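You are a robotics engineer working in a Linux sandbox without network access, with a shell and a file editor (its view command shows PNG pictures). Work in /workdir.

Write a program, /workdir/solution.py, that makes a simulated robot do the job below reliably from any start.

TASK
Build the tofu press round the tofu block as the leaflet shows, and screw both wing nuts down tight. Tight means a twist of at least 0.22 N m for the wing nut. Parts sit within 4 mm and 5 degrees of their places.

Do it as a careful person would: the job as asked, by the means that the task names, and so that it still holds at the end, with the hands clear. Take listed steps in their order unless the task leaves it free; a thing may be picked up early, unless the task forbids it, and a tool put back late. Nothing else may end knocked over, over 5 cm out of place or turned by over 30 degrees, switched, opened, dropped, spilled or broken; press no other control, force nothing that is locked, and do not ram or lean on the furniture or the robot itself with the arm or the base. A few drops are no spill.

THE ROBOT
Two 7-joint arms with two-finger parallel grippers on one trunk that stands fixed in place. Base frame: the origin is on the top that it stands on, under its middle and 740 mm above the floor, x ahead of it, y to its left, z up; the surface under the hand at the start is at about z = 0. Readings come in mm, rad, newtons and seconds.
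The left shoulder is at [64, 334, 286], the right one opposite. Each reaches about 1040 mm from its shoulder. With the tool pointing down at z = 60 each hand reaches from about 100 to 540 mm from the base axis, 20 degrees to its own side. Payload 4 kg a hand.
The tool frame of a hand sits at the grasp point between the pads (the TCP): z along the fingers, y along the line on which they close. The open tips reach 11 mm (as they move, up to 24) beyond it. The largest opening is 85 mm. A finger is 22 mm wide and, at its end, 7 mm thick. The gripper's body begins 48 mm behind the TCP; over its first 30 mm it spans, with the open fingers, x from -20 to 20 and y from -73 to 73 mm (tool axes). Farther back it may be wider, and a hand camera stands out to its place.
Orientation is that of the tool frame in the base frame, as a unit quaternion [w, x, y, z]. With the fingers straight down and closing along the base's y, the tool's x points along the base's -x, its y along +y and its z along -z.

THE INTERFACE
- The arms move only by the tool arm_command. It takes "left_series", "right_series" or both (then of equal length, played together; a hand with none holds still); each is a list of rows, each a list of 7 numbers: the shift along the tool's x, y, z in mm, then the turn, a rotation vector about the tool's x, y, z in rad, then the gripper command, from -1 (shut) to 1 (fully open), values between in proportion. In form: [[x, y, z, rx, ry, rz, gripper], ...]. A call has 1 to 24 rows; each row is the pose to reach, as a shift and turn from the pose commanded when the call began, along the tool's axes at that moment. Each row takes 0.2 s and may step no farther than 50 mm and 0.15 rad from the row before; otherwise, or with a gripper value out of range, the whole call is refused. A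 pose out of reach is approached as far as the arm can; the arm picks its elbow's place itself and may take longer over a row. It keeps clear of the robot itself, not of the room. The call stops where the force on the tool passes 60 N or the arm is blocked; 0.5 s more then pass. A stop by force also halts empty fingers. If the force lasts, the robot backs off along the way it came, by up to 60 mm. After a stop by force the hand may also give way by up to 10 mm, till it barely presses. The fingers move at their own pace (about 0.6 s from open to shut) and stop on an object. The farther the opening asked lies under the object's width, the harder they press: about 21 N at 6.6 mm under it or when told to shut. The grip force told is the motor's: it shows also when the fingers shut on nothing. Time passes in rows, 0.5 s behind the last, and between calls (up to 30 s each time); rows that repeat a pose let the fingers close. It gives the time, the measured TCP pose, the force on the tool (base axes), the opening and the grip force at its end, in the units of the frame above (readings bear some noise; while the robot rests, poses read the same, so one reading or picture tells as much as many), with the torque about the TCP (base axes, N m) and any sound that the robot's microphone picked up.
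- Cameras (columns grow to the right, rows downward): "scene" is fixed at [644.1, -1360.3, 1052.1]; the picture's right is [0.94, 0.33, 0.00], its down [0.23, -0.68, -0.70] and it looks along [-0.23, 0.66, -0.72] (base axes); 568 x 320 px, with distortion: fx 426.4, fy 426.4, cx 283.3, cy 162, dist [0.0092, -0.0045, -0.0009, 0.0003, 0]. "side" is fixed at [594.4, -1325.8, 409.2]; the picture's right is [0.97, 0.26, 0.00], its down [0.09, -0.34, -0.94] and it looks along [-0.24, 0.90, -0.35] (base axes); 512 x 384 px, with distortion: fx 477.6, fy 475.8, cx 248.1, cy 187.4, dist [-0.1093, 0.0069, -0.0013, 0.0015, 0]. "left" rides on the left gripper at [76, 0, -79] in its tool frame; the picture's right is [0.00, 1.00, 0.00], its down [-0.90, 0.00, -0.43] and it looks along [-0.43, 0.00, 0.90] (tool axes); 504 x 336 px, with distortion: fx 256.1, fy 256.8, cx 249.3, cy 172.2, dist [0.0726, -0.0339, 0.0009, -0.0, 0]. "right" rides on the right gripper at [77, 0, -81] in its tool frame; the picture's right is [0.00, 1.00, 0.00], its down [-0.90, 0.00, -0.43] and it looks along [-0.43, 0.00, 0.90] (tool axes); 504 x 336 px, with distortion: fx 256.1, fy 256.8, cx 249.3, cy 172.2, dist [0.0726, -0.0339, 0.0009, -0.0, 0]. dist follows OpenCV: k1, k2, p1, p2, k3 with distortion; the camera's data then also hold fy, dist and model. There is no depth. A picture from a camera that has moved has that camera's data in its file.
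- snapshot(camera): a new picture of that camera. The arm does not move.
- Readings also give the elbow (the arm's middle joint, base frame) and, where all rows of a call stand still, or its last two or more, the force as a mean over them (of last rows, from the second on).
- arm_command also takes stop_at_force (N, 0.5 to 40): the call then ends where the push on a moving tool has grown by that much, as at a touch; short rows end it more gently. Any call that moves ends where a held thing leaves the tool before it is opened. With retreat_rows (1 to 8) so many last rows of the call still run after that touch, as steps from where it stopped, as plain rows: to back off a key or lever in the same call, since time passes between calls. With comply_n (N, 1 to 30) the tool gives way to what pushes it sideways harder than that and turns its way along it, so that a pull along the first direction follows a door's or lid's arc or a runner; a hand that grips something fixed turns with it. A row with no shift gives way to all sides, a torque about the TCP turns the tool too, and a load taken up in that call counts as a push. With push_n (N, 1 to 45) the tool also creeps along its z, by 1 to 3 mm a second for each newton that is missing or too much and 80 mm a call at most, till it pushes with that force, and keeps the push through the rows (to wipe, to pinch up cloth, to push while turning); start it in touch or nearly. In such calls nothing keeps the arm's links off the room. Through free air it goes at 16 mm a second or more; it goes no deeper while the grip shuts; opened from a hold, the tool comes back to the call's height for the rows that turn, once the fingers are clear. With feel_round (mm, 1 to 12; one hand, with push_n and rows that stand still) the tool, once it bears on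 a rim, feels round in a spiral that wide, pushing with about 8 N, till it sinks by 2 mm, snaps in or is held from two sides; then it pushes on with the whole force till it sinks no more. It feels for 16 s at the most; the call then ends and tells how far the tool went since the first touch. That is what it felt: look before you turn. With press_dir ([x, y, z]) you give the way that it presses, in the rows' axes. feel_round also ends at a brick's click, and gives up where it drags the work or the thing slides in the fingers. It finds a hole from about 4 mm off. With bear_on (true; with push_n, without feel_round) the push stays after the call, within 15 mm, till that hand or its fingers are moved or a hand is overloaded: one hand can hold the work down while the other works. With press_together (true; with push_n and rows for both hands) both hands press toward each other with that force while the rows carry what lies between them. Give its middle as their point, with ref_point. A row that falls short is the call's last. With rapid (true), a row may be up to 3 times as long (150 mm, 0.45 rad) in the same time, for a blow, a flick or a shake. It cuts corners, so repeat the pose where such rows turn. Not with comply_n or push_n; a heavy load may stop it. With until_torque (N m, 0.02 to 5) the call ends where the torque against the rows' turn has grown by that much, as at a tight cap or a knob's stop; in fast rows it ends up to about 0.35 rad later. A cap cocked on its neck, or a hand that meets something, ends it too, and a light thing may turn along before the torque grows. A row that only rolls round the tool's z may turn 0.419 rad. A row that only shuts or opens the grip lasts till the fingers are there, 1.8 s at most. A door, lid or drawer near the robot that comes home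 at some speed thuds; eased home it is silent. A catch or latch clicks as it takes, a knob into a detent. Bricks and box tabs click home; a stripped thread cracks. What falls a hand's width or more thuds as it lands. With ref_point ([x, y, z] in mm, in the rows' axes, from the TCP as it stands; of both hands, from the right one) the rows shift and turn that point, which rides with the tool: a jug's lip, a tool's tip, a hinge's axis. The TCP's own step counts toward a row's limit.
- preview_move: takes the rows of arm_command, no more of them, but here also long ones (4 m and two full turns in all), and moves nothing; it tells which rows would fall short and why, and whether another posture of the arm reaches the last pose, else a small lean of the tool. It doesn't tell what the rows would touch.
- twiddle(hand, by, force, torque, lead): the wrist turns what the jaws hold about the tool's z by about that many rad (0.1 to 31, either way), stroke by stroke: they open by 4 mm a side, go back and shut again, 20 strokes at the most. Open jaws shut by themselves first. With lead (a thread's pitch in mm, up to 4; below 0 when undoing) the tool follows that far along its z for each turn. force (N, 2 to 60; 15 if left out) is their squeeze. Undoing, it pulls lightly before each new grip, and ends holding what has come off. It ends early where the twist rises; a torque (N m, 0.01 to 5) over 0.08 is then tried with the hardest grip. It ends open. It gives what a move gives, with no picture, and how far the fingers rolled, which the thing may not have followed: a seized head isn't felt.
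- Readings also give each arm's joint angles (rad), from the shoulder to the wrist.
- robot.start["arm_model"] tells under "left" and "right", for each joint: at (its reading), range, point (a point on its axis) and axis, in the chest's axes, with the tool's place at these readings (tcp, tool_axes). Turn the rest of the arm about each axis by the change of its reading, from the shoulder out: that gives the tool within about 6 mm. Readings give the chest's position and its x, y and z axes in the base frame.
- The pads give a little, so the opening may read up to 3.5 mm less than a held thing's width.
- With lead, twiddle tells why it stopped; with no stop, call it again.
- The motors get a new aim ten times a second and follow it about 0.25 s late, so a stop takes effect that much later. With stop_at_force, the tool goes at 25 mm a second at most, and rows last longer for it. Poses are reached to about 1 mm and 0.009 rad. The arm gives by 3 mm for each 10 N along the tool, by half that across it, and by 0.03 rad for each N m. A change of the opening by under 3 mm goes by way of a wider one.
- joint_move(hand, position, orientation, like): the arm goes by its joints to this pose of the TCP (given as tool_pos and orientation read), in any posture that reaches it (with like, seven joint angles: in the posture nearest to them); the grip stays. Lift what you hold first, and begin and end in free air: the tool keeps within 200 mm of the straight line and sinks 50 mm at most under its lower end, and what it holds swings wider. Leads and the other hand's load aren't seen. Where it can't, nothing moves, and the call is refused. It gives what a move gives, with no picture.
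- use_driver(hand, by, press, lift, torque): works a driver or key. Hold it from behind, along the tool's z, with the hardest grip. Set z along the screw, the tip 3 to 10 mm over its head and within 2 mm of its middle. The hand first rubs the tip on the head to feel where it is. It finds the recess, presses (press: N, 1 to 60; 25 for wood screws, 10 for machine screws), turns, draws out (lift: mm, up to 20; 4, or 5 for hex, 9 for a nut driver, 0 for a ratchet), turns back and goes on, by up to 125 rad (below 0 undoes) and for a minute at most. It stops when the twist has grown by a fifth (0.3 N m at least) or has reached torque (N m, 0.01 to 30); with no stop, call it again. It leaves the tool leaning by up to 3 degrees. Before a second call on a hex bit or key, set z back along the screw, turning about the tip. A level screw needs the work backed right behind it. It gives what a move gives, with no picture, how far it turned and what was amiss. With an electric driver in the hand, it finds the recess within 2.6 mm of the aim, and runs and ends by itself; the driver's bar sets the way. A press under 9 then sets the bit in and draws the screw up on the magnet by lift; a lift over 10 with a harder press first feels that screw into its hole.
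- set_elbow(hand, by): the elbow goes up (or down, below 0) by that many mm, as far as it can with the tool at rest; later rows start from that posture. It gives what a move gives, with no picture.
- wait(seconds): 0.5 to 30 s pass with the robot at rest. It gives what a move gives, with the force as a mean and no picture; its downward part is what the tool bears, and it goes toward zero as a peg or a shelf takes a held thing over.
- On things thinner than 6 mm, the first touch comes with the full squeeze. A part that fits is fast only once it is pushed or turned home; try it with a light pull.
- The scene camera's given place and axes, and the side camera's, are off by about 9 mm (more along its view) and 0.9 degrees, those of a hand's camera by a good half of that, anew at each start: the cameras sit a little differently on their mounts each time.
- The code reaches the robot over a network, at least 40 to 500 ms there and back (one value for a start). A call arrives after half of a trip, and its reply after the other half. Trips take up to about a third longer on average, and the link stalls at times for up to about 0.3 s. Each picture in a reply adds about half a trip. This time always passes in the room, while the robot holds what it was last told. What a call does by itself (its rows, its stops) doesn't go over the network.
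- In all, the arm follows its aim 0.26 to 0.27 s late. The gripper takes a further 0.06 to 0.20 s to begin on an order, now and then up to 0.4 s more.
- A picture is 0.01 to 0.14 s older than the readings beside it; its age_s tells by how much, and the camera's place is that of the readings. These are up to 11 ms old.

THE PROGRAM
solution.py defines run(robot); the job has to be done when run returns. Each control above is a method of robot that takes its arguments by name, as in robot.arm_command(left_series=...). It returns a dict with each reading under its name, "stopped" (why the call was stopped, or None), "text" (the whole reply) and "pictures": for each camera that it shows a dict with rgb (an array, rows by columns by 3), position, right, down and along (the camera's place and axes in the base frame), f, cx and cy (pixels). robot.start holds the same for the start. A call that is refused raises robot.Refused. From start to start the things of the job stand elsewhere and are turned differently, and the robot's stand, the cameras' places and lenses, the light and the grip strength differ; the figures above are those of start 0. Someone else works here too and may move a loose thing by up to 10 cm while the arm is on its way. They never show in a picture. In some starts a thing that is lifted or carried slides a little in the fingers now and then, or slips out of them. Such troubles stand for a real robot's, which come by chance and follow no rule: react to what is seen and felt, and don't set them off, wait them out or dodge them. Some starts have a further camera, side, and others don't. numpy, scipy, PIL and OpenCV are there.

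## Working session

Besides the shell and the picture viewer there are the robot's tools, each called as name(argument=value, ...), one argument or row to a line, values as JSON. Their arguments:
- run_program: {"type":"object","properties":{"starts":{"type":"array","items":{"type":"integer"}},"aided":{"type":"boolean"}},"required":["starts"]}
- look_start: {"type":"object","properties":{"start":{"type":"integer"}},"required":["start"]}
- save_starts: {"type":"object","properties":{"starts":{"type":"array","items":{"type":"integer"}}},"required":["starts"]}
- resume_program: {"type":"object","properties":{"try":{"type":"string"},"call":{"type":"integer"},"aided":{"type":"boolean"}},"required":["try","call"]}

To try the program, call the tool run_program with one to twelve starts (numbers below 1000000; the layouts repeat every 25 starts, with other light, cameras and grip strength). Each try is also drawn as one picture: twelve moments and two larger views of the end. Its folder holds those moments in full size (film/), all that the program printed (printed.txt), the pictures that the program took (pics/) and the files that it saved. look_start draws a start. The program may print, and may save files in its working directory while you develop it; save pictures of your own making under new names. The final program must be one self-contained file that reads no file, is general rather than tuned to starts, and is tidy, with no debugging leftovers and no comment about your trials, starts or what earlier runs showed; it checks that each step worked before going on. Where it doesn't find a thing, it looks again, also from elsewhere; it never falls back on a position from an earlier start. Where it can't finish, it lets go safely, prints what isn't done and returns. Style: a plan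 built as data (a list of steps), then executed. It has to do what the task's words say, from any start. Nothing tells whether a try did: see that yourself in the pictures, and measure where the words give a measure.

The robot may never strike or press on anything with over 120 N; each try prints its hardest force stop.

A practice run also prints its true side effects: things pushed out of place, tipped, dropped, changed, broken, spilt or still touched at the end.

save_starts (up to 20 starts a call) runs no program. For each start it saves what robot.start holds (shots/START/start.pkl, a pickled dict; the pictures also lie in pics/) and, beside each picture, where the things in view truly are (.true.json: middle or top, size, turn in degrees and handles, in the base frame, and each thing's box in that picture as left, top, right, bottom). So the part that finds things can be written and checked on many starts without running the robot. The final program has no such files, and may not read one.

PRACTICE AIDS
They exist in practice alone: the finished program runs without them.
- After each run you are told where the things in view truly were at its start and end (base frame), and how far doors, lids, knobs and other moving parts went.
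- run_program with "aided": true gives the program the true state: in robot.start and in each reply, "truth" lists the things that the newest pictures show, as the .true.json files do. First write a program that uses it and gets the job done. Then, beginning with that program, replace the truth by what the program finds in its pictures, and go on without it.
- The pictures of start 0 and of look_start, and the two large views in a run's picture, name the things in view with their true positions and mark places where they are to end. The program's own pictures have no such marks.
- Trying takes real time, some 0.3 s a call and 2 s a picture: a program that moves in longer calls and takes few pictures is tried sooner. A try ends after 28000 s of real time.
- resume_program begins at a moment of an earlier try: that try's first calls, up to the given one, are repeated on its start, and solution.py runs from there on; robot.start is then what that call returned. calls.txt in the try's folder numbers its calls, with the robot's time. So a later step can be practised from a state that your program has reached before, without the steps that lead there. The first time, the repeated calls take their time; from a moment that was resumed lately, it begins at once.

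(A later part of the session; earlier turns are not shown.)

```bash
cd /workdir && ls && ls dev src && wc -l src/*.py && cat final.sh build.sh && cat src/f_grasps.py
```

```text
__pycache__
build.sh
dev
final.sh
pics
runs
shots
solution.py
src
start0
dev:
aided.py
cal2.pkl
col.py
collect.py
collect2.py
common.py
data.py
drops.py
ed.py
ext.py
fake.py
fallen.py
grip.py
inhand.py
inject.py
kin.py
lay.py
leaf.py
logged.py
m2.py
m3.py
meas.py
mont.py
mont2.py
mv.py
n.sh
orth.py
pan.py
plan.py
pv.py
reach.py
rel.py
resume.py
src_v1
src_v2
src_v3
src_v4
src_v5
src_v6
state.py
sum.py
t1.py
t10.py
t11.py
t12.py
t13.py
t14.py
t15.py
t16.py
t17.py
t2.py
t3.py
t4.py
t5.py
t6.py
t7.py
t8.py
t9.py
tr.py
vis.py
walls.py
x1.py
x2.py
x3.py
x4.py
x5.py
xlib.py
zoom.py

src:
a_geometry.py
b_vision.py
c_finding.py
d_arm.py
e_room.py
f_grasps.py
g_surveyor.py
h_builder.py
i_plan.py
   325 src/a_geometry.py
   252 src/b_vision.py
   272 src/c_finding.py
   162 src/d_arm.py
   167 src/e_room.py
   188 src/f_grasps.py
   222 src/g_surveyor.py
   364 src/h_builder.py
    51 src/i_plan.py
  2003 total
#!/bin/bash
cd /workdir; cat src/*.py | grep -v '#D$' > solution.py; python3 -m py_compile solution.py; grep -n 'note(\|DEBUG\|show(\|state(' solution.py; wc solution.py
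#!/bin/bash
cd /workdir; cat src/*.py "$@" > solution.py; python3 -m py_compile solution.py
# ------------------------------------------------------------------ grasps

# `tool` is the tool's pose on a part as the fingers close, `carried` its pose once the part is lifted.
Hold = namedtuple("Hold", "width squeeze tips span offset", defaults=(0,))
Way = namedtuple("Way", "cost hold tool carried")
Grasp = namedtuple("Grasp", "cost arm hold tool carried goal")

# Per part: the width held, how far under that the fingers are told to shut, the lowest place of their tips
# (they close along its y), how far along its x they may be shifted, and where along it they sit best.
HOLDS = {
    DRAIN: [Hold(57, 12, frame(z=3), 24)],
    TOFU: [Hold(52, 4, frame(z=8), 18)],
    LONG: [Hold(12, 12, frame(z=59.5), 18, -9)],
    SHORT: [Hold(12, 12, frame(z=54), 18)],
    LID: [Hold(22, 12, frame(z=18), 18), Hold(72, 12, frame(z=18, yaw=np.pi / 2), 0)],
    BAR: [Hold(30, 12, frame(z=2.5), 42)],
    NUT: [Hold(46, 12, frame(z=6), 0)] + [Hold(18, 12, frame(z=3, yaw=np.pi / 2 + yaw), 0) for yaw in (0, -0.45, 0.45)]
    + [Hold(3, 12, frame(z=10, yaw=np.pi / 2), 0, offset) for offset in (-21, 21)],
}
# Parts that fall upright when let go tipped: the axis that they tip about, and an angle at which they fall over.
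SELF_RIGHTING = {NUT: (1, 1.15), LID: (0, 2.55)}
NUT_ON_ITS_SIDE = 1.7
FINGER_ROOM = 10        # the fingers come and go this much wider than the part
LEANS = (0, -0.12, 0.12, -0.18, 0.18, -0.26, 0.26)      # of the hand, sideways, for what lies far out or askew
HOVER = 45.0
AMPLE_GAP, LEAST_GAP = 7.0, 1.5


def ways_of(holds, leans=(0,)):
    """The ways to set the tool on a part, plainest first."""
    ways = []
    for (rank, hold), flip, tilt, lean in product(enumerate(holds), (0, np.pi), np.arange(-5, 6) * 0.13, leans):
        for offset in (0,) if lean else np.arange(-hold.span, hold.span + 1, 6):
            height = 11 * abs(np.sin(tilt)) + abs(lean) * (hold.width / 2 + 5)
            tips = hold.tips @ frame(yaw=flip) @ frame(hold.offset + offset + 7 * np.tan(tilt), 0, height)
            pads = tips @ FINGERS_DOWN @ motion(rotation=(0, tilt, 0)) @ frame(z=-7)
            poses = (pads @ motion(rotation=(angle, 0, 0)) @ frame(z=7 - tip_reach(hold.width)) for angle in (lean, 0))
            ways.append(Way(4 * abs(tilt) + abs(offset) / 8 + 40 * abs(lean) + 3 * rank, hold, *poses))
    return sorted(ways, key=lambda way: way.cost)


def drawn_back(tool, length):
    """The tool's pose higher up in the plane of its pads."""
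    up = np.cross(tool[:3, 1], np.cross((0, 0, 1), tool[:3, 1]))
    return motion(length * up / norm(up)) @ tool


def hand_gap(room, arm, body, opening, pose, rise):
    """The gap round a hand that comes down to a pose from `rise` above; below zero if it cannot."""
    if pose[2, 2] > -0.48:
        return -1
    postures = [arm.chain.solve(drawn_back(pose, height), 0.1) for height in (0, rise)]
    if any(angles is None for angles in postures) or np.abs(postures[0] - postures[1]).max() > 1.2:
        return -1
    hand, obstacles = placed(pose, hand_spheres(opening, 6.0)), room.obstacles(body)
    if hand[:, 2].min() < 1:
        return -1
    tall = [other for other in obstacles if other.model.tall]
    swept = [placed(drawn_back(pose, height), hand_spheres(opening, 16.0)) for height in (0, 15, 40, 80)]
    gap = clearance(np.vstack(swept), tall, clearance(arm.links(postures[0]), [*obstacles, room.table], 3 * AMPLE_GAP))
    return clearance(np.vstack([hand, *swept[1:3]]), [other for other in obstacles if other not in tall], gap / 3)


def best_grasp(room, body, ways, goals, rise, enough=None):
    """The plainest grasp with room to take a part to a goal, or the first that is plain `enough`; else None."""
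    def strain(pose, height):
        gap = hand_gap(room, arm, body, hold.width + FINGER_ROOM, pose, height)
        if gap < LEAST_GAP:
            return np.inf
        failures = sum(other is arm and distance(pose, failed) < 20 for other, failed in room.thwarted)
        return 14 / gap - 14 / AMPLE_GAP + 8 * max(0, 2.48 - tilt_of(pose)) + 4 * failures

    best, limit = None, enough or np.inf
    for (cost, hold, tool, carried), arm in product(ways, room.arms):
        cost += 0 if arm.mount.known else 2
        cost += strain(body.pose @ tool, HOVER) if cost < limit else 0
        for goal in goals:
            if cost < limit - 0.1 and (total := cost + strain(goal @ carried, rise)) < limit:
                sweep, *_, roll = np.abs(arm.chain.solve(goal @ carried) - arm.chain.solve(body.pose @ tool))
                total += 0.2 * sweep + 0.05 * roll
                if total < limit:
                    best, limit = Grasp(total, arm, hold, tool, carried, goal), 0 if enough else total
    return best


def keeled(pose):
    return tilt_of(pose) > 0.5


def ways_round(model, holds):
    """The ways for holds at which the open hand keeps clear of the part itself."""
    hand, body = hand_spheres(holds[0].width + FINGER_ROOM, 6.0), Body(model, frame())
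    return [way for way in ways_of(holds) if clearance(placed(way.tool, hand), [body], 2) >= 2]


@lru_cache(None)
def ways_across(model, axis, top, sense):
    """The ways to pinch a part along one of its axes, coming down on one end of another."""
    across, upward, ways = np.eye(3)[axis], sense * np.eye(3)[top], []
    for box in model.boxes if model is LID else [model.bounds]:
        axes = np.column_stack([np.cross(across, upward), across, upward])
        length, width, height = np.rint(np.abs((box[3:] - box[:3]) @ axes))
        face = motion((box[:3] + box[3:] + height * upward) / 2, turn_of(axes))
        if width + FINGER_ROOM <= FULL_OPENING:
            squeeze, depths = 3 if model is TOFU else 20, np.minimum(height - (1.5, 4, 6.5), (28, 20, 13))
            ways += ways_round(model, [Hold(width, squeeze, face @ frame(z=-z), 6 * (length // 20)) for z in depths])
    return ways


def righting_ways(body):
    """The ways to pinch a part that has keeled over."""
    if body.model is NUT:
        floor = max(apply(body.pose, body.shape.edges[:, :3])[:, 2].min(), 0)
        tips = frame(*apply(body.pose, (0, 0, 17.5))[:2], floor, np.arctan2(-body.pose[0, 1], body.pose[1, 1]))
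        return ways_round(NUT, [Hold(46, 20, inverse(body.pose) @ raised(tips, lift), 0) for lift in (0, 2)])
    up = body.pose[2, :3]
    ways = [ways_across(body.model, axis, top, np.sign(up[top]))
            for axis, top in permutations(range(3), 2) if abs(up[top]) > 0.45]
    return sorted(sum(ways, []), key=lambda way: way.cost)


def relay_grasp(room, body, goals=(), rise=HOVER):
    """A grasp that takes a part to a free spot on the table from which it is easier to get to a goal, or None."""
    def resting(*rotations):
        rests, points = [motion(rotation=rotation) for rotation in rotations], body.model.spheres(16.0)[:, :3]
        rests = [raised(rest, -apply(rest, points)[:, 2].min() if tilt_of(rest) else 0) for rest in rests]
        return [frame(*spot, k * np.pi / 4) @ rest for spot, k, rest in product(spots, range(8), rests)]

    def stops(axis=0, angle=0.0):
        return resting(*(way * np.eye(3)[axis] for way in {angle, -angle}))

    def leading_to(targets, poses, height, enough, ways=None):
        start, chosen = body.pose, []
        for pose in poses:
            body.pose = pose
            if len(chosen) < 24 and best_grasp(room, body, ways or righting_ways(body)[:60], targets, height, enough):
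                chosen.append(pose)
        body.pose = start
        return chosen

    def choices():
        upright = stops()
        if goals:
            upright = leading_to(goals, upright, rise, 3.5, plain) or leading_to(goals, upright, rise, 12, plain)
        yield ways_of(HOLDS[body.model], LEANS), upright
        if keeled(body.pose):
            ways, (axis, lying) = righting_ways(body), SELF_RIGHTING.get(body.model, (0, np.pi / 2))
            if body.model in SELF_RIGHTING:
                stages = [stops(axis, angle) for angle in (0.2, 0.4, 0.55, 0.7)]
            else:
                stages = [leading_to(upright, stops(1, np.pi / 2), HOVER, 9, plain) + upright]
            yield from product([ways], stages)
            yield ways, leading_to(stages[-1][:48], stops(axis, lying), HOVER, 9) or stops(axis, lying)
            if body.model is NUT:
                yield ways, stops(axis, NUT_ON_ITS_SIDE)
            yield ways, resting(turn_of(body.pose))

    plain, spots = ways_of(HOLDS[body.model]), []
    for spot in sorted(room.spots, key=lambda spot: norm(spot - room.base.pose[:3, 3])):
        if len(spots) < 14 and all(norm(spot - other) > 85 for other in spots):
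            if clearance(np.array([(*spot, norm(body.model.bounds[:2]))]), room.obstacles(body), 25) >= 25:
                spots.append(spot)
    return next(filter(None, (best_grasp(room, body, ways, poses, HOVER) for ways, poses in choices())), None)


def best_drag(room, body):
    """An arm, a pose of its shut fingers on top of a part, and a shift that takes the part into the open."""
    def gap_at(shift):
        return clearance(placed(motion(shift) @ body.pose, body.shape.spheres(6.0)), room.obstacles(body), 40)

    middle, shifts, poses = body.middle(), [], []
    for heading, length in product(yaw_of(room.base.pose) + np.arange(16) * np.pi / 8, (30, 50, 80)):
        shift = length * frame(yaw=heading)[:3, 0]
        gaps = [gap_at(share * shift) for share in np.linspace(0, 1, 9)]
        if min(gaps) > min(gaps[0], 1) - 0.5:
            shifts.append((0.1 * length + 0.15 * norm(middle + shift - room.base.middle()) - gaps[-1], shift))
    top, slants = (*middle[:2], *tops(middle[None], body.pose, body.shape.boxes)), (0, -0.2, 0.2, -0.4, 0.4)
    for (lean, tilt), yaw in product(sorted(product(slants, slants), key=norm), np.arange(12) * np.pi / 6):
        tips = frame(*top, yaw_of(body.pose) + yaw) @ FINGERS_DOWN @ motion(rotation=(lean, tilt, 0))
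        pose = raised(tips, 11 * abs(tilt) + 7 * abs(lean)) @ frame(z=-tip_reach(0))
        if clearance(placed(raised(pose, 10), hand_spheres(0, 6.0)), [body], 1) >= 1:
            poses.append(pose)
    for (_, shift), pose, arm in product(sorted(shifts, key=lambda entry: entry[0]), poses, room.arms):
        if all(hand_gap(room, arm, body, 0, motion(share * shift) @ pose, HOVER) > 3 for share in (0, 1, 0.5)):
            return arm, pose, shift
    raise Trouble(f"no hand has room to take the {body.model.name}")
```

```bash
cd /workdir && cat src/h_builder.py
```

```text
# ---------------------------------------------------------------- building

HELD_FAST = (0.2, 0.2, 0.2, 0.002, 0.003, 0.002)
SLIDING = (0.25, 0.3, 3, 0.002, 0.03, 0.002)
GRIPPED = (1, 1, 1, 0.015, 0.015, 0.015)
TOUCH = 4.0
NUDGES = np.array([(0, 0), (1, 0.5), (-1, -0.5), (0, 1.1), (0, -1.1), (-1, 0.5), (1, -0.5)])
# A long board's leading outer corner against its seat: ahead, outward, up, roll, pitch, and the rows to get there.
CORNER_FIRST = ((-4, 0.5, 26, 0.16, 0.06, 3), (-4, 0, 10, 0.16, 0.06, 2), (-4, -1.2, 8, 0.16, 0.06, 1),
                (-4, -1.2, 2.5, 0.16, 0.06, 3), (-4, 1.6, 2, 0.16, 0.06, 3), (-4, 1, 2, 0, 0.06, 3),
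                (2.2, 0.3, 2, 0, 0.06, 3), (2.2, 0, 1.5, 0, 0, 4))
THREAD_START, PITCH = 137.5, 1.25
FORK, FORK_OPEN = 22, 58    # openings at which the fingers drive a nut's wings, and pass them
STROKE, WOUND_BACK = np.pi + 0.6, 2.4
TIGHT = 0.38                # N m; well over what is asked, for the noise in the readings


class Builder(Surveyor):
    """The skills that put the press together."""

    def __init__(self, robot):
        super().__init__(robot)
        self.thwarted, self.attempt = [], []    # (arm, tool pose) at the ends of carries that failed, and of this one
        self.tries = Counter()                  # how often each part has been chosen
        self.doubts = Counter()                 # how often each part has not shown under the hand
        self.origin = self.first_grip = None    # where the held part came from, and how it was held then

    def shows(self, picture, body, *poses):
        """Whether a picture shows a part at one of some poses; one that has been hard to see need show less clearly."""
        seen = best_fit([picture], Body(body.model, body.pose), self.obstacles(body), poses, GRIPPED)
        note(" near", round(seen, 2))  #D
        missed = bool(seen < 0.68 - 0.12 * self.doubts[body])
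        self.doubts[body] += missed
        return not missed

    def drag(self, body):
        """Draw a part that no hand can get round into the open, with the shut fingers on top of it."""
        arm, pose, shift = best_drag(self, body)
        note("NOTE drag", arm.side, show(pose), shift)  #D
        self.trusted(arm).fingers(0)
        self.travel(arm, drawn_back(pose, HOVER))
        if arm.line(raised(pose, 12), 5, stop_at_force=TOUCH):
            arm.line(raised(pose, -6), 1, stop_at_force=2)
            arm.press([motion(shift * max(row, 0) / 18) @ arm.aim for row in range(-3, 19)], 5)
        body.pose, body.lost = motion(shift) @ body.pose, True

    def take(self, body, plan):
        """Pick a part up with the grasp that `plan` gives for where it lies."""
        grasp, expected = plan(), body.pose
        far = self.locate(self.trusted(grasp.arm) if grasp else self.watcher(body.middle()), body)
        if distance(expected, body.pose) > 1:
            grasp = plan()
        if not grasp:
            self.drag(body)
            raise Trouble(f"the {body.model.name} had to be drawn into the open first")
        arm = self.trusted(grasp.arm)
        note(" grasp", arm.side, round(grasp.cost, 1), str(round(np.degrees(np.arccos(-grasp.tool[2, 2])))) + 'L' * int(abs(grasp.tool[2, 1]) > .01), grasp.hold.width)  #D
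        width = grasp.hold.width
        arm.fingers(width + FINGER_ROOM)
        self.thwarted.append((arm, body.pose @ grasp.tool))
        self.travel(arm, drawn_back(body.pose @ grasp.tool, HOVER))
        near = arm.picture()
        if not self.shows(near, body, body.pose):
            raise Trouble(f"the {body.model.name} does not show under the hand")
        fit([far, near], [body], self.obstacles())
        arm.line(body.pose @ grasp.tool, 5, stop_at_force=TOUCH)
        if distance(arm.pose, body.pose @ grasp.tool) > 3:
            raise Trouble(f"the fingers did not get down beside the {body.model.name}")
        arm.fingers(width - grasp.hold.squeeze)
        note(" shut", arm.opening, arm.force)  #D
        miss = inverse(arm.pose) @ body.pose @ grasp.tool
        grip = motion(miss[:3, 3] * (1, 0, 1), turn_of(miss) * (0, 1, 0)) @ inverse(grasp.carried)
        felt = (width + arm.width) / 2 < arm.opening < width + 3 + 0.4 * distance(grasp.tool, grasp.carried)
        if not (felt and self.shows(arm.picture(), body, arm.pose @ grip, body.pose)):
            arm.fingers(width + FINGER_ROOM)
            raise Trouble(f"the fingers did not close properly on the {body.model.name}")
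        self.attempt = [self.thwarted.pop(), (arm, grasp.goal @ grasp.carried)]
        self.stand.load = [board for board in self.stand.load if board is not body]
        self.origin, self.first_grip = body.pose, grip
        arm.held, arm.grip, arm.clasp = body, grip, arm.opening
        arm.line(raised(arm.aim, HOVER), 8)
        return grasp

    def check_grip(self, arm):
        """See, against two backgrounds, how far the held part has slid and swung in the fingers. Gives a picture."""
        body, here, hand = arm.held, arm.aim, hand_spheres(round(arm.opening), 16.0)
        sides = [raised(here @ frame(x), 15) for x in (-8, 8)]
        arm.line(max(sides, key=lambda pose: clearance(placed(pose, hand), self.obstacles(body), 30)))
        aside = arm.picture()
        arm.line(here)
        picture = arm.picture()
        aside.given, aside.tool = picture.given, picture.tool
        expected = arm.pose @ self.first_grip
        pads = frame(*apply(arm.pose, (0, 0, 12)), np.arctan2(-arm.pose[0, 1], arm.pose[1, 1]))
        unmoved = best_fit([aside, picture], body, [], [expected], HELD_FAST, inverse(expected) @ pads)
        seen = 0  #D
        if unmoved < 0.83:
            fast = body.pose if unmoved > 0.5 else expected
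            guesses = [pads @ motion((0, 0, -slide), (0, pitch, 0)) @ inverse(pads) @ expected
                       for pitch, slide in product((0, -0.04, 0.04, -0.1, 0.1), (0, 3, 6, 10))]
            seen = best_fit([aside, picture], body, [], guesses, SLIDING, inverse(expected) @ pads)
            if seen < max(unmoved + 0.17, 0.6):
                body.pose = fast
        note(" slip", show(inverse(expected) @ body.pose), round(unmoved, 2), round(max(seen, unmoved), 2), arm.opening)  #D
        arm.grip = inverse(arm.pose) @ body.pose
        return picture

    @staticmethod
    def let_go(arm):
        body, arm.held = arm.held, None
        arm.fingers(arm.opening + FINGER_ROOM)
        arm.line(drawn_back(arm.aim, HOVER), 8)
        return body

    def put_down(self, arm, place):
        """Set the held part down outside the press."""
        self.travel(arm, tool_for(arm, place, z=HOVER))
        self.check_grip(arm)
        in_slot = arm.held.model in (LONG, SHORT) and 3 < place[2, 3] < 10
        if not lower_in(arm, place, 10 * in_slot, 1.5):
            arm.line(tool_for(arm, place), 3, stop_at_force=TOUCH)
        self.let_go(arm).pose = place

    def next_part(self, model, place):
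        """The loose part of a kind that lies nearest to a place, any lost one having been found first."""
        def loose():
            return [body for body in self.things if body.model is model and (body.lost or body not in self.base.load)]

        def rank(body):
            way = apart(body.pose, place)
            return min(way, 60), self.tries[body] // 2, body in self.stand.load, way

        if not loose() and model in LOOSE_THINGS:
            self.search(model)
        for body in loose():
            if body.lost:
                built = [part for part in self.base.load if not part.lost]
                self.recover(body, place)
                if self.base.load != built:
                    raise Trouble("a long side board has been upset")
        if not loose():
            raise Trouble(f"no {model.name} is to be seen")
        body = min(loose(), key=rank)
        self.tries[body] += 1
        return body

    def relay(self, body, grasp, place):
        """Set a part down where its grasp leads, and see how it comes to lie."""
        self.put_down(grasp.arm, grasp.goal)
        if tilt_of(grasp.goal) > 0.1:
            self.recover(body, place)

    def clear_press(self, chosen):
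        """Take whatever lies loose on the press off it, but for the part that goes in next."""
        for body in self.things:
            over = (beyond(BASE.bounds, apply(inverse(self.base.pose), body.middle())[:, None]) < 0).all()
            loose = body.model in HOLDS and not body.lost and body not in self.base.load
            if over and loose and body is not chosen:
                self.relay(body, self.take(body, lambda: relay_grasp(self, body)), body.pose)

    def fit_part(self, step):
        """Take a part to its seat, by way of the table if need be, and see that it sits there. Gives the part."""
        def direct():
            return best_grasp(self, body, ways_of(HOLDS[body.model]), goals, rise)

        def plan():
            return not keeled(body.pose) and direct() or relay_grasp(self, body, goals, rise) or direct()

        body = self.next_part(step.model, self.base.pose @ step.seat)
        self.clear_press(body)
        turns = np.arange(12) * np.pi / 6 if body.model is NUT else (0, np.pi)
        seats, rise = [step.seat @ frame(yaw=yaw) for yaw in turns], max(step.hover + 15, HOVER)
        for carries_left in range(6, -1, -1):
            goals = [self.base.pose @ seat for seat in seats]
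            if sits_at(body, goals[0]):
                self.base.load.append(body)
                return body
            if not carries_left:
                raise Trouble(f"the {body.model.name} gets no nearer to its place")
            grasp = self.take(body, plan)
            seat = next((seat for seat, goal in zip(seats, goals) if goal is grasp.goal), None)
            if seat is None:
                self.relay(body, grasp, goals[0])
            else:
                self.put_in(grasp.arm, step, seat)
                self.check_seat(grasp.arm, body, seat)

    def put_in(self, arm, step, seat):
        """Bring the held part over its seat, look at both, put it in and let go."""
        self.travel(arm, tool_for(arm, self.base.pose @ seat, z=step.hover))
        for spread in (1, 1, 2):
            picture = self.check_grip(arm)
            if not self.walls_stand([picture]):
                raise Trouble("a long side board has been upset")
            if not self.follow([picture], self.base):
                self.put_down(arm, self.origin)
                self.locate(arm, self.base)
                raise Trouble("the press has been moved")
            place = self.base.pose @ seat
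            self.adjust(arm, tool_for(arm, place, z=step.hover))
            if step.insert(arm, place, step.entry, spread * step.play, seat):
                self.let_go(arm).pose = place
                return
            arm.line(raised(arm.aim, step.hover - proud(arm, place)), 4)
        raise Trouble(f"the {arm.held.model.name} does not go in")

    def check_seat(self, arm, body, seat):
        for heading in (None, yaw_of(self.base.pose) - 1, yaw_of(self.base.pose) - 2.2):
            picture = self.look(arm, body.middle(), CLOSE_LOOK, heading)
            self.follow([picture], self.base)
            seen = best_fit([picture], body, self.obstacles(), [self.base.pose @ seat], ON_TABLE)
            note(" set", show(inverse(self.base.pose @ seat) @ body.pose)[[0, 1, 5]], round(seen, 2))  #D
            if seen > CLEARLY and sits_at(body, self.base.pose @ seat):
                return
            body.pose = self.base.pose @ seat
        body.lost = True
        raise Trouble(f"the {body.model.name} does not sit in its place")

    def fork_for(self, nut):
        """An arm that can spin its fingers round a nut, and its most upright pose there with the wrist wound back."""
        choices = []
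        for arm, lean, swerve in product(self.arms, np.arange(0, 0.3, 0.03), (0, -1.5, 1.5, np.pi)):
            outward = nut.pose[:3, 3] - arm.chain.shoulder
            heading = np.arctan2(outward[1], outward[0])
            tips = frame(*nut.pose[:3, 3] + (0, 0, 7), heading + swerve) @ motion(rotation=(0, -lean, 0))
            pose = tips @ FINGERS_DOWN @ frame(z=-tip_reach(FORK), yaw=swerve + np.pi / 2)
            angles = arm.chain.solve(pose)
            if angles is not None:
                choices.append((lean + 0.1 * (not arm.mount.known), arm, pose @ frame(yaw=angles[6] - WOUND_BACK)))
        obstacles = [body for body in self.obstacles() if body is not self.base and body not in self.base.load]
        for _, arm, pose in sorted(choices, key=lambda choice: choice[0]):
            swept = [placed(pose @ frame(yaw=roll), hand_spheres(FORK_OPEN, 16.0)) for roll in np.arange(0, 5, 0.4)]
            if arm.chain.solve(raised(pose, 30)) is not None and clearance(np.vstack(swept), obstacles, 12) >= 12:
                return arm, pose
        raise Trouble("no hand has room to turn the wing nut")

    def screw_down(self, step):
        """Spin a nut down its rod with the fingers astride its hub, then pull it tight. Gives the nut."""
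        nut = min(self.base.load, key=lambda part: apart(part.pose, self.base.pose @ step.seat))
        arm = self.trusted(self.fork_for(nut)[0])
        self.follow([self.look(arm, nut.middle(), CLOSE_LOOK)], self.base)
        nut.pose = frame(*(self.base.pose @ step.seat)[:2, 3], nut.pose[2, 3], yaw_of(nut.pose))
        arm, fork = self.fork_for(nut)
        roll = (yaw_of(fork) - yaw_of(nut.pose) - np.pi / 2) % np.pi
        note(" fork", arm.side, np.degrees(np.arccos(-fork[2, 2])).round(), roll)  #D
        arm.fingers(FORK_OPEN)
        self.travel(arm, raised(fork @ frame(yaw=roll), 30))
        if not arm.line(fork @ frame(yaw=roll), 4, stop_at_force=TOUCH):
            raise Trouble("the fingers did not get down beside the wing nut")
        for _ in range(24):
            arm.fingers(FORK)
            if arm.opening > FORK + 8:
                roll = (roll + np.pi / 2) % np.pi
            elif drive(arm, fork):
                break
            else:
                sunk = min(PITCH / 2, nut.pose[2, 3] - BAR_TOP)
                roll, fork, nut.pose = 0, raised(fork, -sunk), raised(nut.pose, -sunk)
            arm.fingers(FORK_OPEN)
            arm.roll(roll - rolled(arm, fork))
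            arm.line(fork @ frame(yaw=roll))
        else:
            raise Trouble("the wing nut does not come tight")
        note(" tight after", _, arm.moment)  #D
        wings = yaw_of(inverse(self.base.pose) @ arm.pose) + np.pi / 2 + 0.7
        arm.fingers(FORK_OPEN)
        arm.line(raised(arm.aim, 30), 8)
        self.check_seat(arm, nut, step.seat @ frame(yaw=wings))
        return nut

    def back_off(self):
        """Put back whatever a hand holds, or else set it down where it is, and lift the hands clear."""
        for arm in self.arms:
            with suppress(Trouble):
                if arm.held:
                    self.thwarted += self.attempt
                    self.put_down(arm, self.origin)
            with suppress(Trouble):
                if arm.held:
                    arm.line(raised(arm.aim, -arm.held.pose[2, 3]), 5, stop_at_force=TOUCH)
                    self.let_go(arm).lost = True
            with suppress(Trouble):
                if arm.pose[2, 3] < CRUISE + HOVER:
                    arm.line(drawn_back(arm.aim, HOVER), 8)

    def stand_clear(self, _):
        for arm in self.arms:
            self.park(arm)


def sits_at(body, place):
    """Whether a part is in a place; a nut is so anywhere on the thread, however turned."""
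    miss = inverse(place) @ body.pose
    if body.model is NUT:
        return norm(miss[:2, 3]) < 2.8 and abs(miss[2, 3]) < 10 and tilt_of(miss) < 0.05
    slack = 2.0 if body.model is LONG else 2.8
    return norm(miss[:3, 3]) < slack and np.hypot(wrap(yaw_of(miss), np.pi), tilt_of(miss)) < 0.05


def tool_for(arm, place, x=0.0, y=0.0, z=0.0):
    """The tool's pose that puts the held part beside a place and above it."""
    return raised(place @ frame(x, y), z) @ inverse(arm.grip)


def proud(arm, place):
    return (arm.pose @ arm.grip)[2, 3] - place[2, 3]


def state(word, arm, place):  #D
    note("  " + word, show(inverse(place) @ arm.pose @ arm.grip), arm.force, str(arm.stopped)[30:40])  #D
def lower_in(arm, place, entry, play, seat=None):
    """Lower the held part; where it meets a rim at the height `entry`, lift it and try a little to the side."""
    if not arm.line(tool_for(arm, place, z=entry + 4), 4, stop_at_force=3) and proud(arm, place) > entry + 5:
        state("early", arm, place)  #D
        return False
    for x, y in play * NUDGES:
        arm.line(tool_for(arm, place, x, y, entry + 4), stop_at_force=TOUCH)
        arm.line(tool_for(arm, place, x, y, max(entry - 6, -3)), 1, stop_at_force=2.5)
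        if 1.5 < proud(arm, place) < entry - 3:
            arm.line(tool_for(arm, place, x / 2, y / 2, -3), 3, stop_at_force=6)
        state("peck", arm, place)  #D
        if proud(arm, place) < (np.clip(entry / 2, 2.5, 5) if entry else 4):
            return True
        arm.line(tool_for(arm, place, x, y, entry + 4), 4)
    return False


def rolled(arm, fork):
    return (yaw_of(inverse(fork) @ arm.aim) + 0.5) % (2 * np.pi) - 0.5


def drive(arm, fork):
    """Turn a nut through one stroke, and on in small steps once it bites. Tells whether it is tight."""
    for _ in range(4):
        if arm.roll(STROKE - rolled(arm, fork), until_torque=0.15):
            note("  stroke", arm.angles.round(2), arm.force, arm.moment)  #D
            break
        twists = [arm.moment[2]]
        while rolled(arm, fork) < STROKE + 0.8 and (len(twists) < 9 or np.mean(twists[-3:]) > 0.06):
            arm.play([arm.aim @ frame(yaw=0.04)] * 3)
            twists.append(arm.moment[2])
            if min(twists[-2:]) > TIGHT:
                note("  twists", twists, arm.force, arm.opening)  #D
                return True
        note("  false stop", twists)  #D
    return False


def slot_in(arm, place, entry, play, seat):
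    """Set one corner of a long board into its groove, slide it to the walls and lower the rest."""
    ahead, outward = np.sign(seat[0, 0]), np.sign(seat[1, 1] * seat[1, 3])
    corner = motion((82 * ahead, 6 * outward, 0))
    poses = [arm.aim]
    for x, y, z, roll, pitch, rows in CORNER_FIRST:
        lean = motion((ahead * x, outward * y, z), (0, ahead * pitch, 0)) @ motion(rotation=(-outward * roll, 0, 0))
        goal = tool_for(arm, place @ corner @ lean @ inverse(corner))
        poses += [between(poses[-1], goal, (row + 1) / rows) for row in range(rows)]
    arm.play(poses[1:] + [tool_for(arm, place, ahead * play, 0, 0.5)], stop_at_force=10)
    state("in", arm, place)  #D
    arm.press([arm.aim] * 6, 6)
    state("pushed", arm, place)  #D
    return proud(arm, place) < entry / 2 and norm(turn_of(inverse(place) @ arm.held.pose)) < 0.05
```

```bash
cd /workdir && cat src/i_plan.py dev/t8.py dev/ed.py
```

```text
# -------------------------------------------------------------------- plan

# For a part: its seat in the base's frame, how far above that it meets what guides it, how far above
# it is held for a last look, how far aside it tries again, and the way it is put in.
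Step = namedtuple("Step", "title skill model seat entry hover play insert", defaults=(None,) * 5 + (lower_in,))
ACROSS = np.pi / 2
ATTEMPTS = 10

PLAN = [
    Step("find the parts", Builder.survey),
    Step("set the drain board on the dowels", Builder.fit_part, DRAIN, frame(z=22), 9, 30, 1.5),
    Step("lay the tofu on the drain board", Builder.fit_part, TOFU, frame(z=38), 0, 25, 0),
    Step("stand the far long board in its groove", Builder.fit_part, LONG, frame(0, 36, 16), 6, 45, 0.7, slot_in),
    Step("stand the near long board in its groove", Builder.fit_part, LONG, frame(0, -36, 16), 6, 45, 0.7, slot_in),
    Step("slot the first short board over them", Builder.fit_part, SHORT, frame(61, 0, 22, ACROSS), 34, 84, 0.8),
    Step("slot the second short board over them", Builder.fit_part, SHORT, frame(-61, 0, 22, ACROSS), 34, 84, 0.8),
    Step("lay the lid on the tofu", Builder.fit_part, LID, frame(z=74), 16, 40, 1.0),
    Step("slide the cross bar over the rods", Builder.fit_part, BAR, frame(z=114), 28, 52, 1.8),
    Step("put the first wing nut on its rod", Builder.fit_part, NUT, frame(ROD_X, 0, THREAD_START), 4.5, 30, 1.2),
    Step("screw the first wing nut down tight", Builder.screw_down, NUT, frame(ROD_X, 0, BAR_TOP)),
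    Step("put the second wing nut on its rod", Builder.fit_part, NUT, frame(-ROD_X, 0, THREAD_START), 4.5, 30, 1.2),
    Step("screw the second wing nut down tight", Builder.screw_down, NUT, frame(-ROD_X, 0, BAR_TOP)),
    Step("take the hands away", Builder.stand_clear),
]


def steps_left(builder, done):
    """The steps not done yet, and those whose part has left its place since."""
    for title in [title for title, part in done.items() if part and (part.lost or part not in builder.base.load)]:
        del done[title]
    return [step for step in PLAN if step.title not in done]


def run(robot):
    builder, done, failures = Builder(robot), {}, Counter()
    while (left := steps_left(builder, done)) and failures[left[0].title] < ATTEMPTS:
        step = left[0]
        note(step.title)  #D
        try:
            done[step.title] = step.skill(builder, step)
        except (Trouble, ArithmeticError, LookupError, ValueError, cv2.error) as trouble:
            note("TROUBLE", trouble if isinstance(trouble, Trouble) else "CRASH " + traceback.format_exc())  #D
            print(f"{step.title}: {trouble}")
            failures[step.title] += 1
            builder.back_off()
    if left:
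        with suppress(Trouble):
            builder.stand_clear(left[-1])
        print("Not done:", "; ".join(step.title for step in left))
    else:
        print("The press is built and both wing nuts are tight.")
# offline grasp planning for fallen parts: t8.py 025 | t8.py 026:303:40 ...
exec(open('/workdir/dev/data.py').read())
def chain(room,body,o):
    m=body.model;st=[s for s in PLAN if s.model is m and not any(b.model is m and apart(b.pose,room.base.pose@s.seat)<3 and b is not body for b in room.things)][0];t0=time.time()
    goals=[room.base.pose@st.seat@frame(yaw=y) for y in(np.arange(12)*np.pi/6 if m is NUT else(0,np.pi))];rise=max(st.hover+15,HOVER)
    o+=f' {m.name[:5]} tilt {np.degrees(tilt_of(body.pose)):.0f} z {body.middle()[2]:.0f}:';deg=lambda T:round(180-np.degrees(tilt_of(T)))
    for _ in range(5):
        direct=lambda:best_grasp(room,body,ways_of(HOLDS[m]),goals,rise)
        g=not keeled(body.pose) and direct() or relay_grasp(room,body,goals,rise) or direct()
        if not g: o+=' STUCK';break
        a=g.arm;b=room.other(a);out=room.homes[b][:2,3]-b.chain.shoulder[:2];b.angles=np.array([b.chain.senses[0]*np.arctan2(out[1],out[0]),*PARKED,0.])
        a.held,a.grip,a.opening=body,inverse(g.carried),g.hold.width;s=raised(body.pose@g.tool,HOVER);q=a.chain.solve(s,0)
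        ok=q is not None and room.route(a,s,q,raised(g.goal@g.carried,HOVER));a.held=None
        o+=f' {a.side[0]} w{g.hold.width:.0f} {deg(body.pose@g.tool)}>{deg(g.goal@g.carried)} rest{180-deg(g.goal)} c{g.cost:.1f}{"" if ok else " NOROUTE"};';body.pose=g.goal
        if any(g.goal is x for x in goals): break
        if m in SELF_RIGHTING and tilt_of(g.goal)<.9: body.pose=frame(*g.goal[:2,3],0,yaw_of(g.goal))
    return o+f' {time.time()-t0:.0f}s'
def one(run):
    if ':' in run:
        r,s,p=run.split(':');room,arm=offline(f'{r}_start{s}',int(p));B=room.base.pose
        odd=[b for b in room.things if b.model in HOLDS and (tilt_of(b.pose)>.03 or b.pose[2,3]>8) and not any(s.model is b.model and sits_at(b,B@s.seat) for s in PLAN)]
        return chain(room,odd[0],run)
    out=[]
    for pic,(name,pose) in sorted(pickle.load(open(f'/tmp/fallen_{run}.pkl','rb')).items()):
        m=NAMES[name]
        if tilt_of(pose)<.06 and pose[2,3]<8: continue
        room,arm=offline(run,pic);body=Body(m,pose);room.things.append(body)
        if m in(DRAIN,TOFU,BAR) and tilt_of(pose)>np.pi/2: body.pose=pose@motion((0,0,m.height),(np.pi,0,0))
        out.append(chain(room,body,f'{run[9:]} p{pic}'))
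    return '\n'.join(out)
from multiprocessing import Pool
for o in Pool(2).imap(one,[x for a in sys.argv[1:] for x in ([a] if ':' in a else runs(a))]): print(o,flush=True)
def sub(p,old,new):
    s=open(p).read();assert s.count(old)==1,(p,old,s.count(old));open(p,'w').write(s.replace(old,new))
def between(p,a,b,new):
    s=open(p).read();i=s.index(a);j=s.index(b,i) if b else len(s);open(p,'w').write(s[:i]+new+s[j:])
A,B,C,D,E,F,G,H,I=sorted(__import__('glob').glob('/workdir/src/*.py'))[:9]
```

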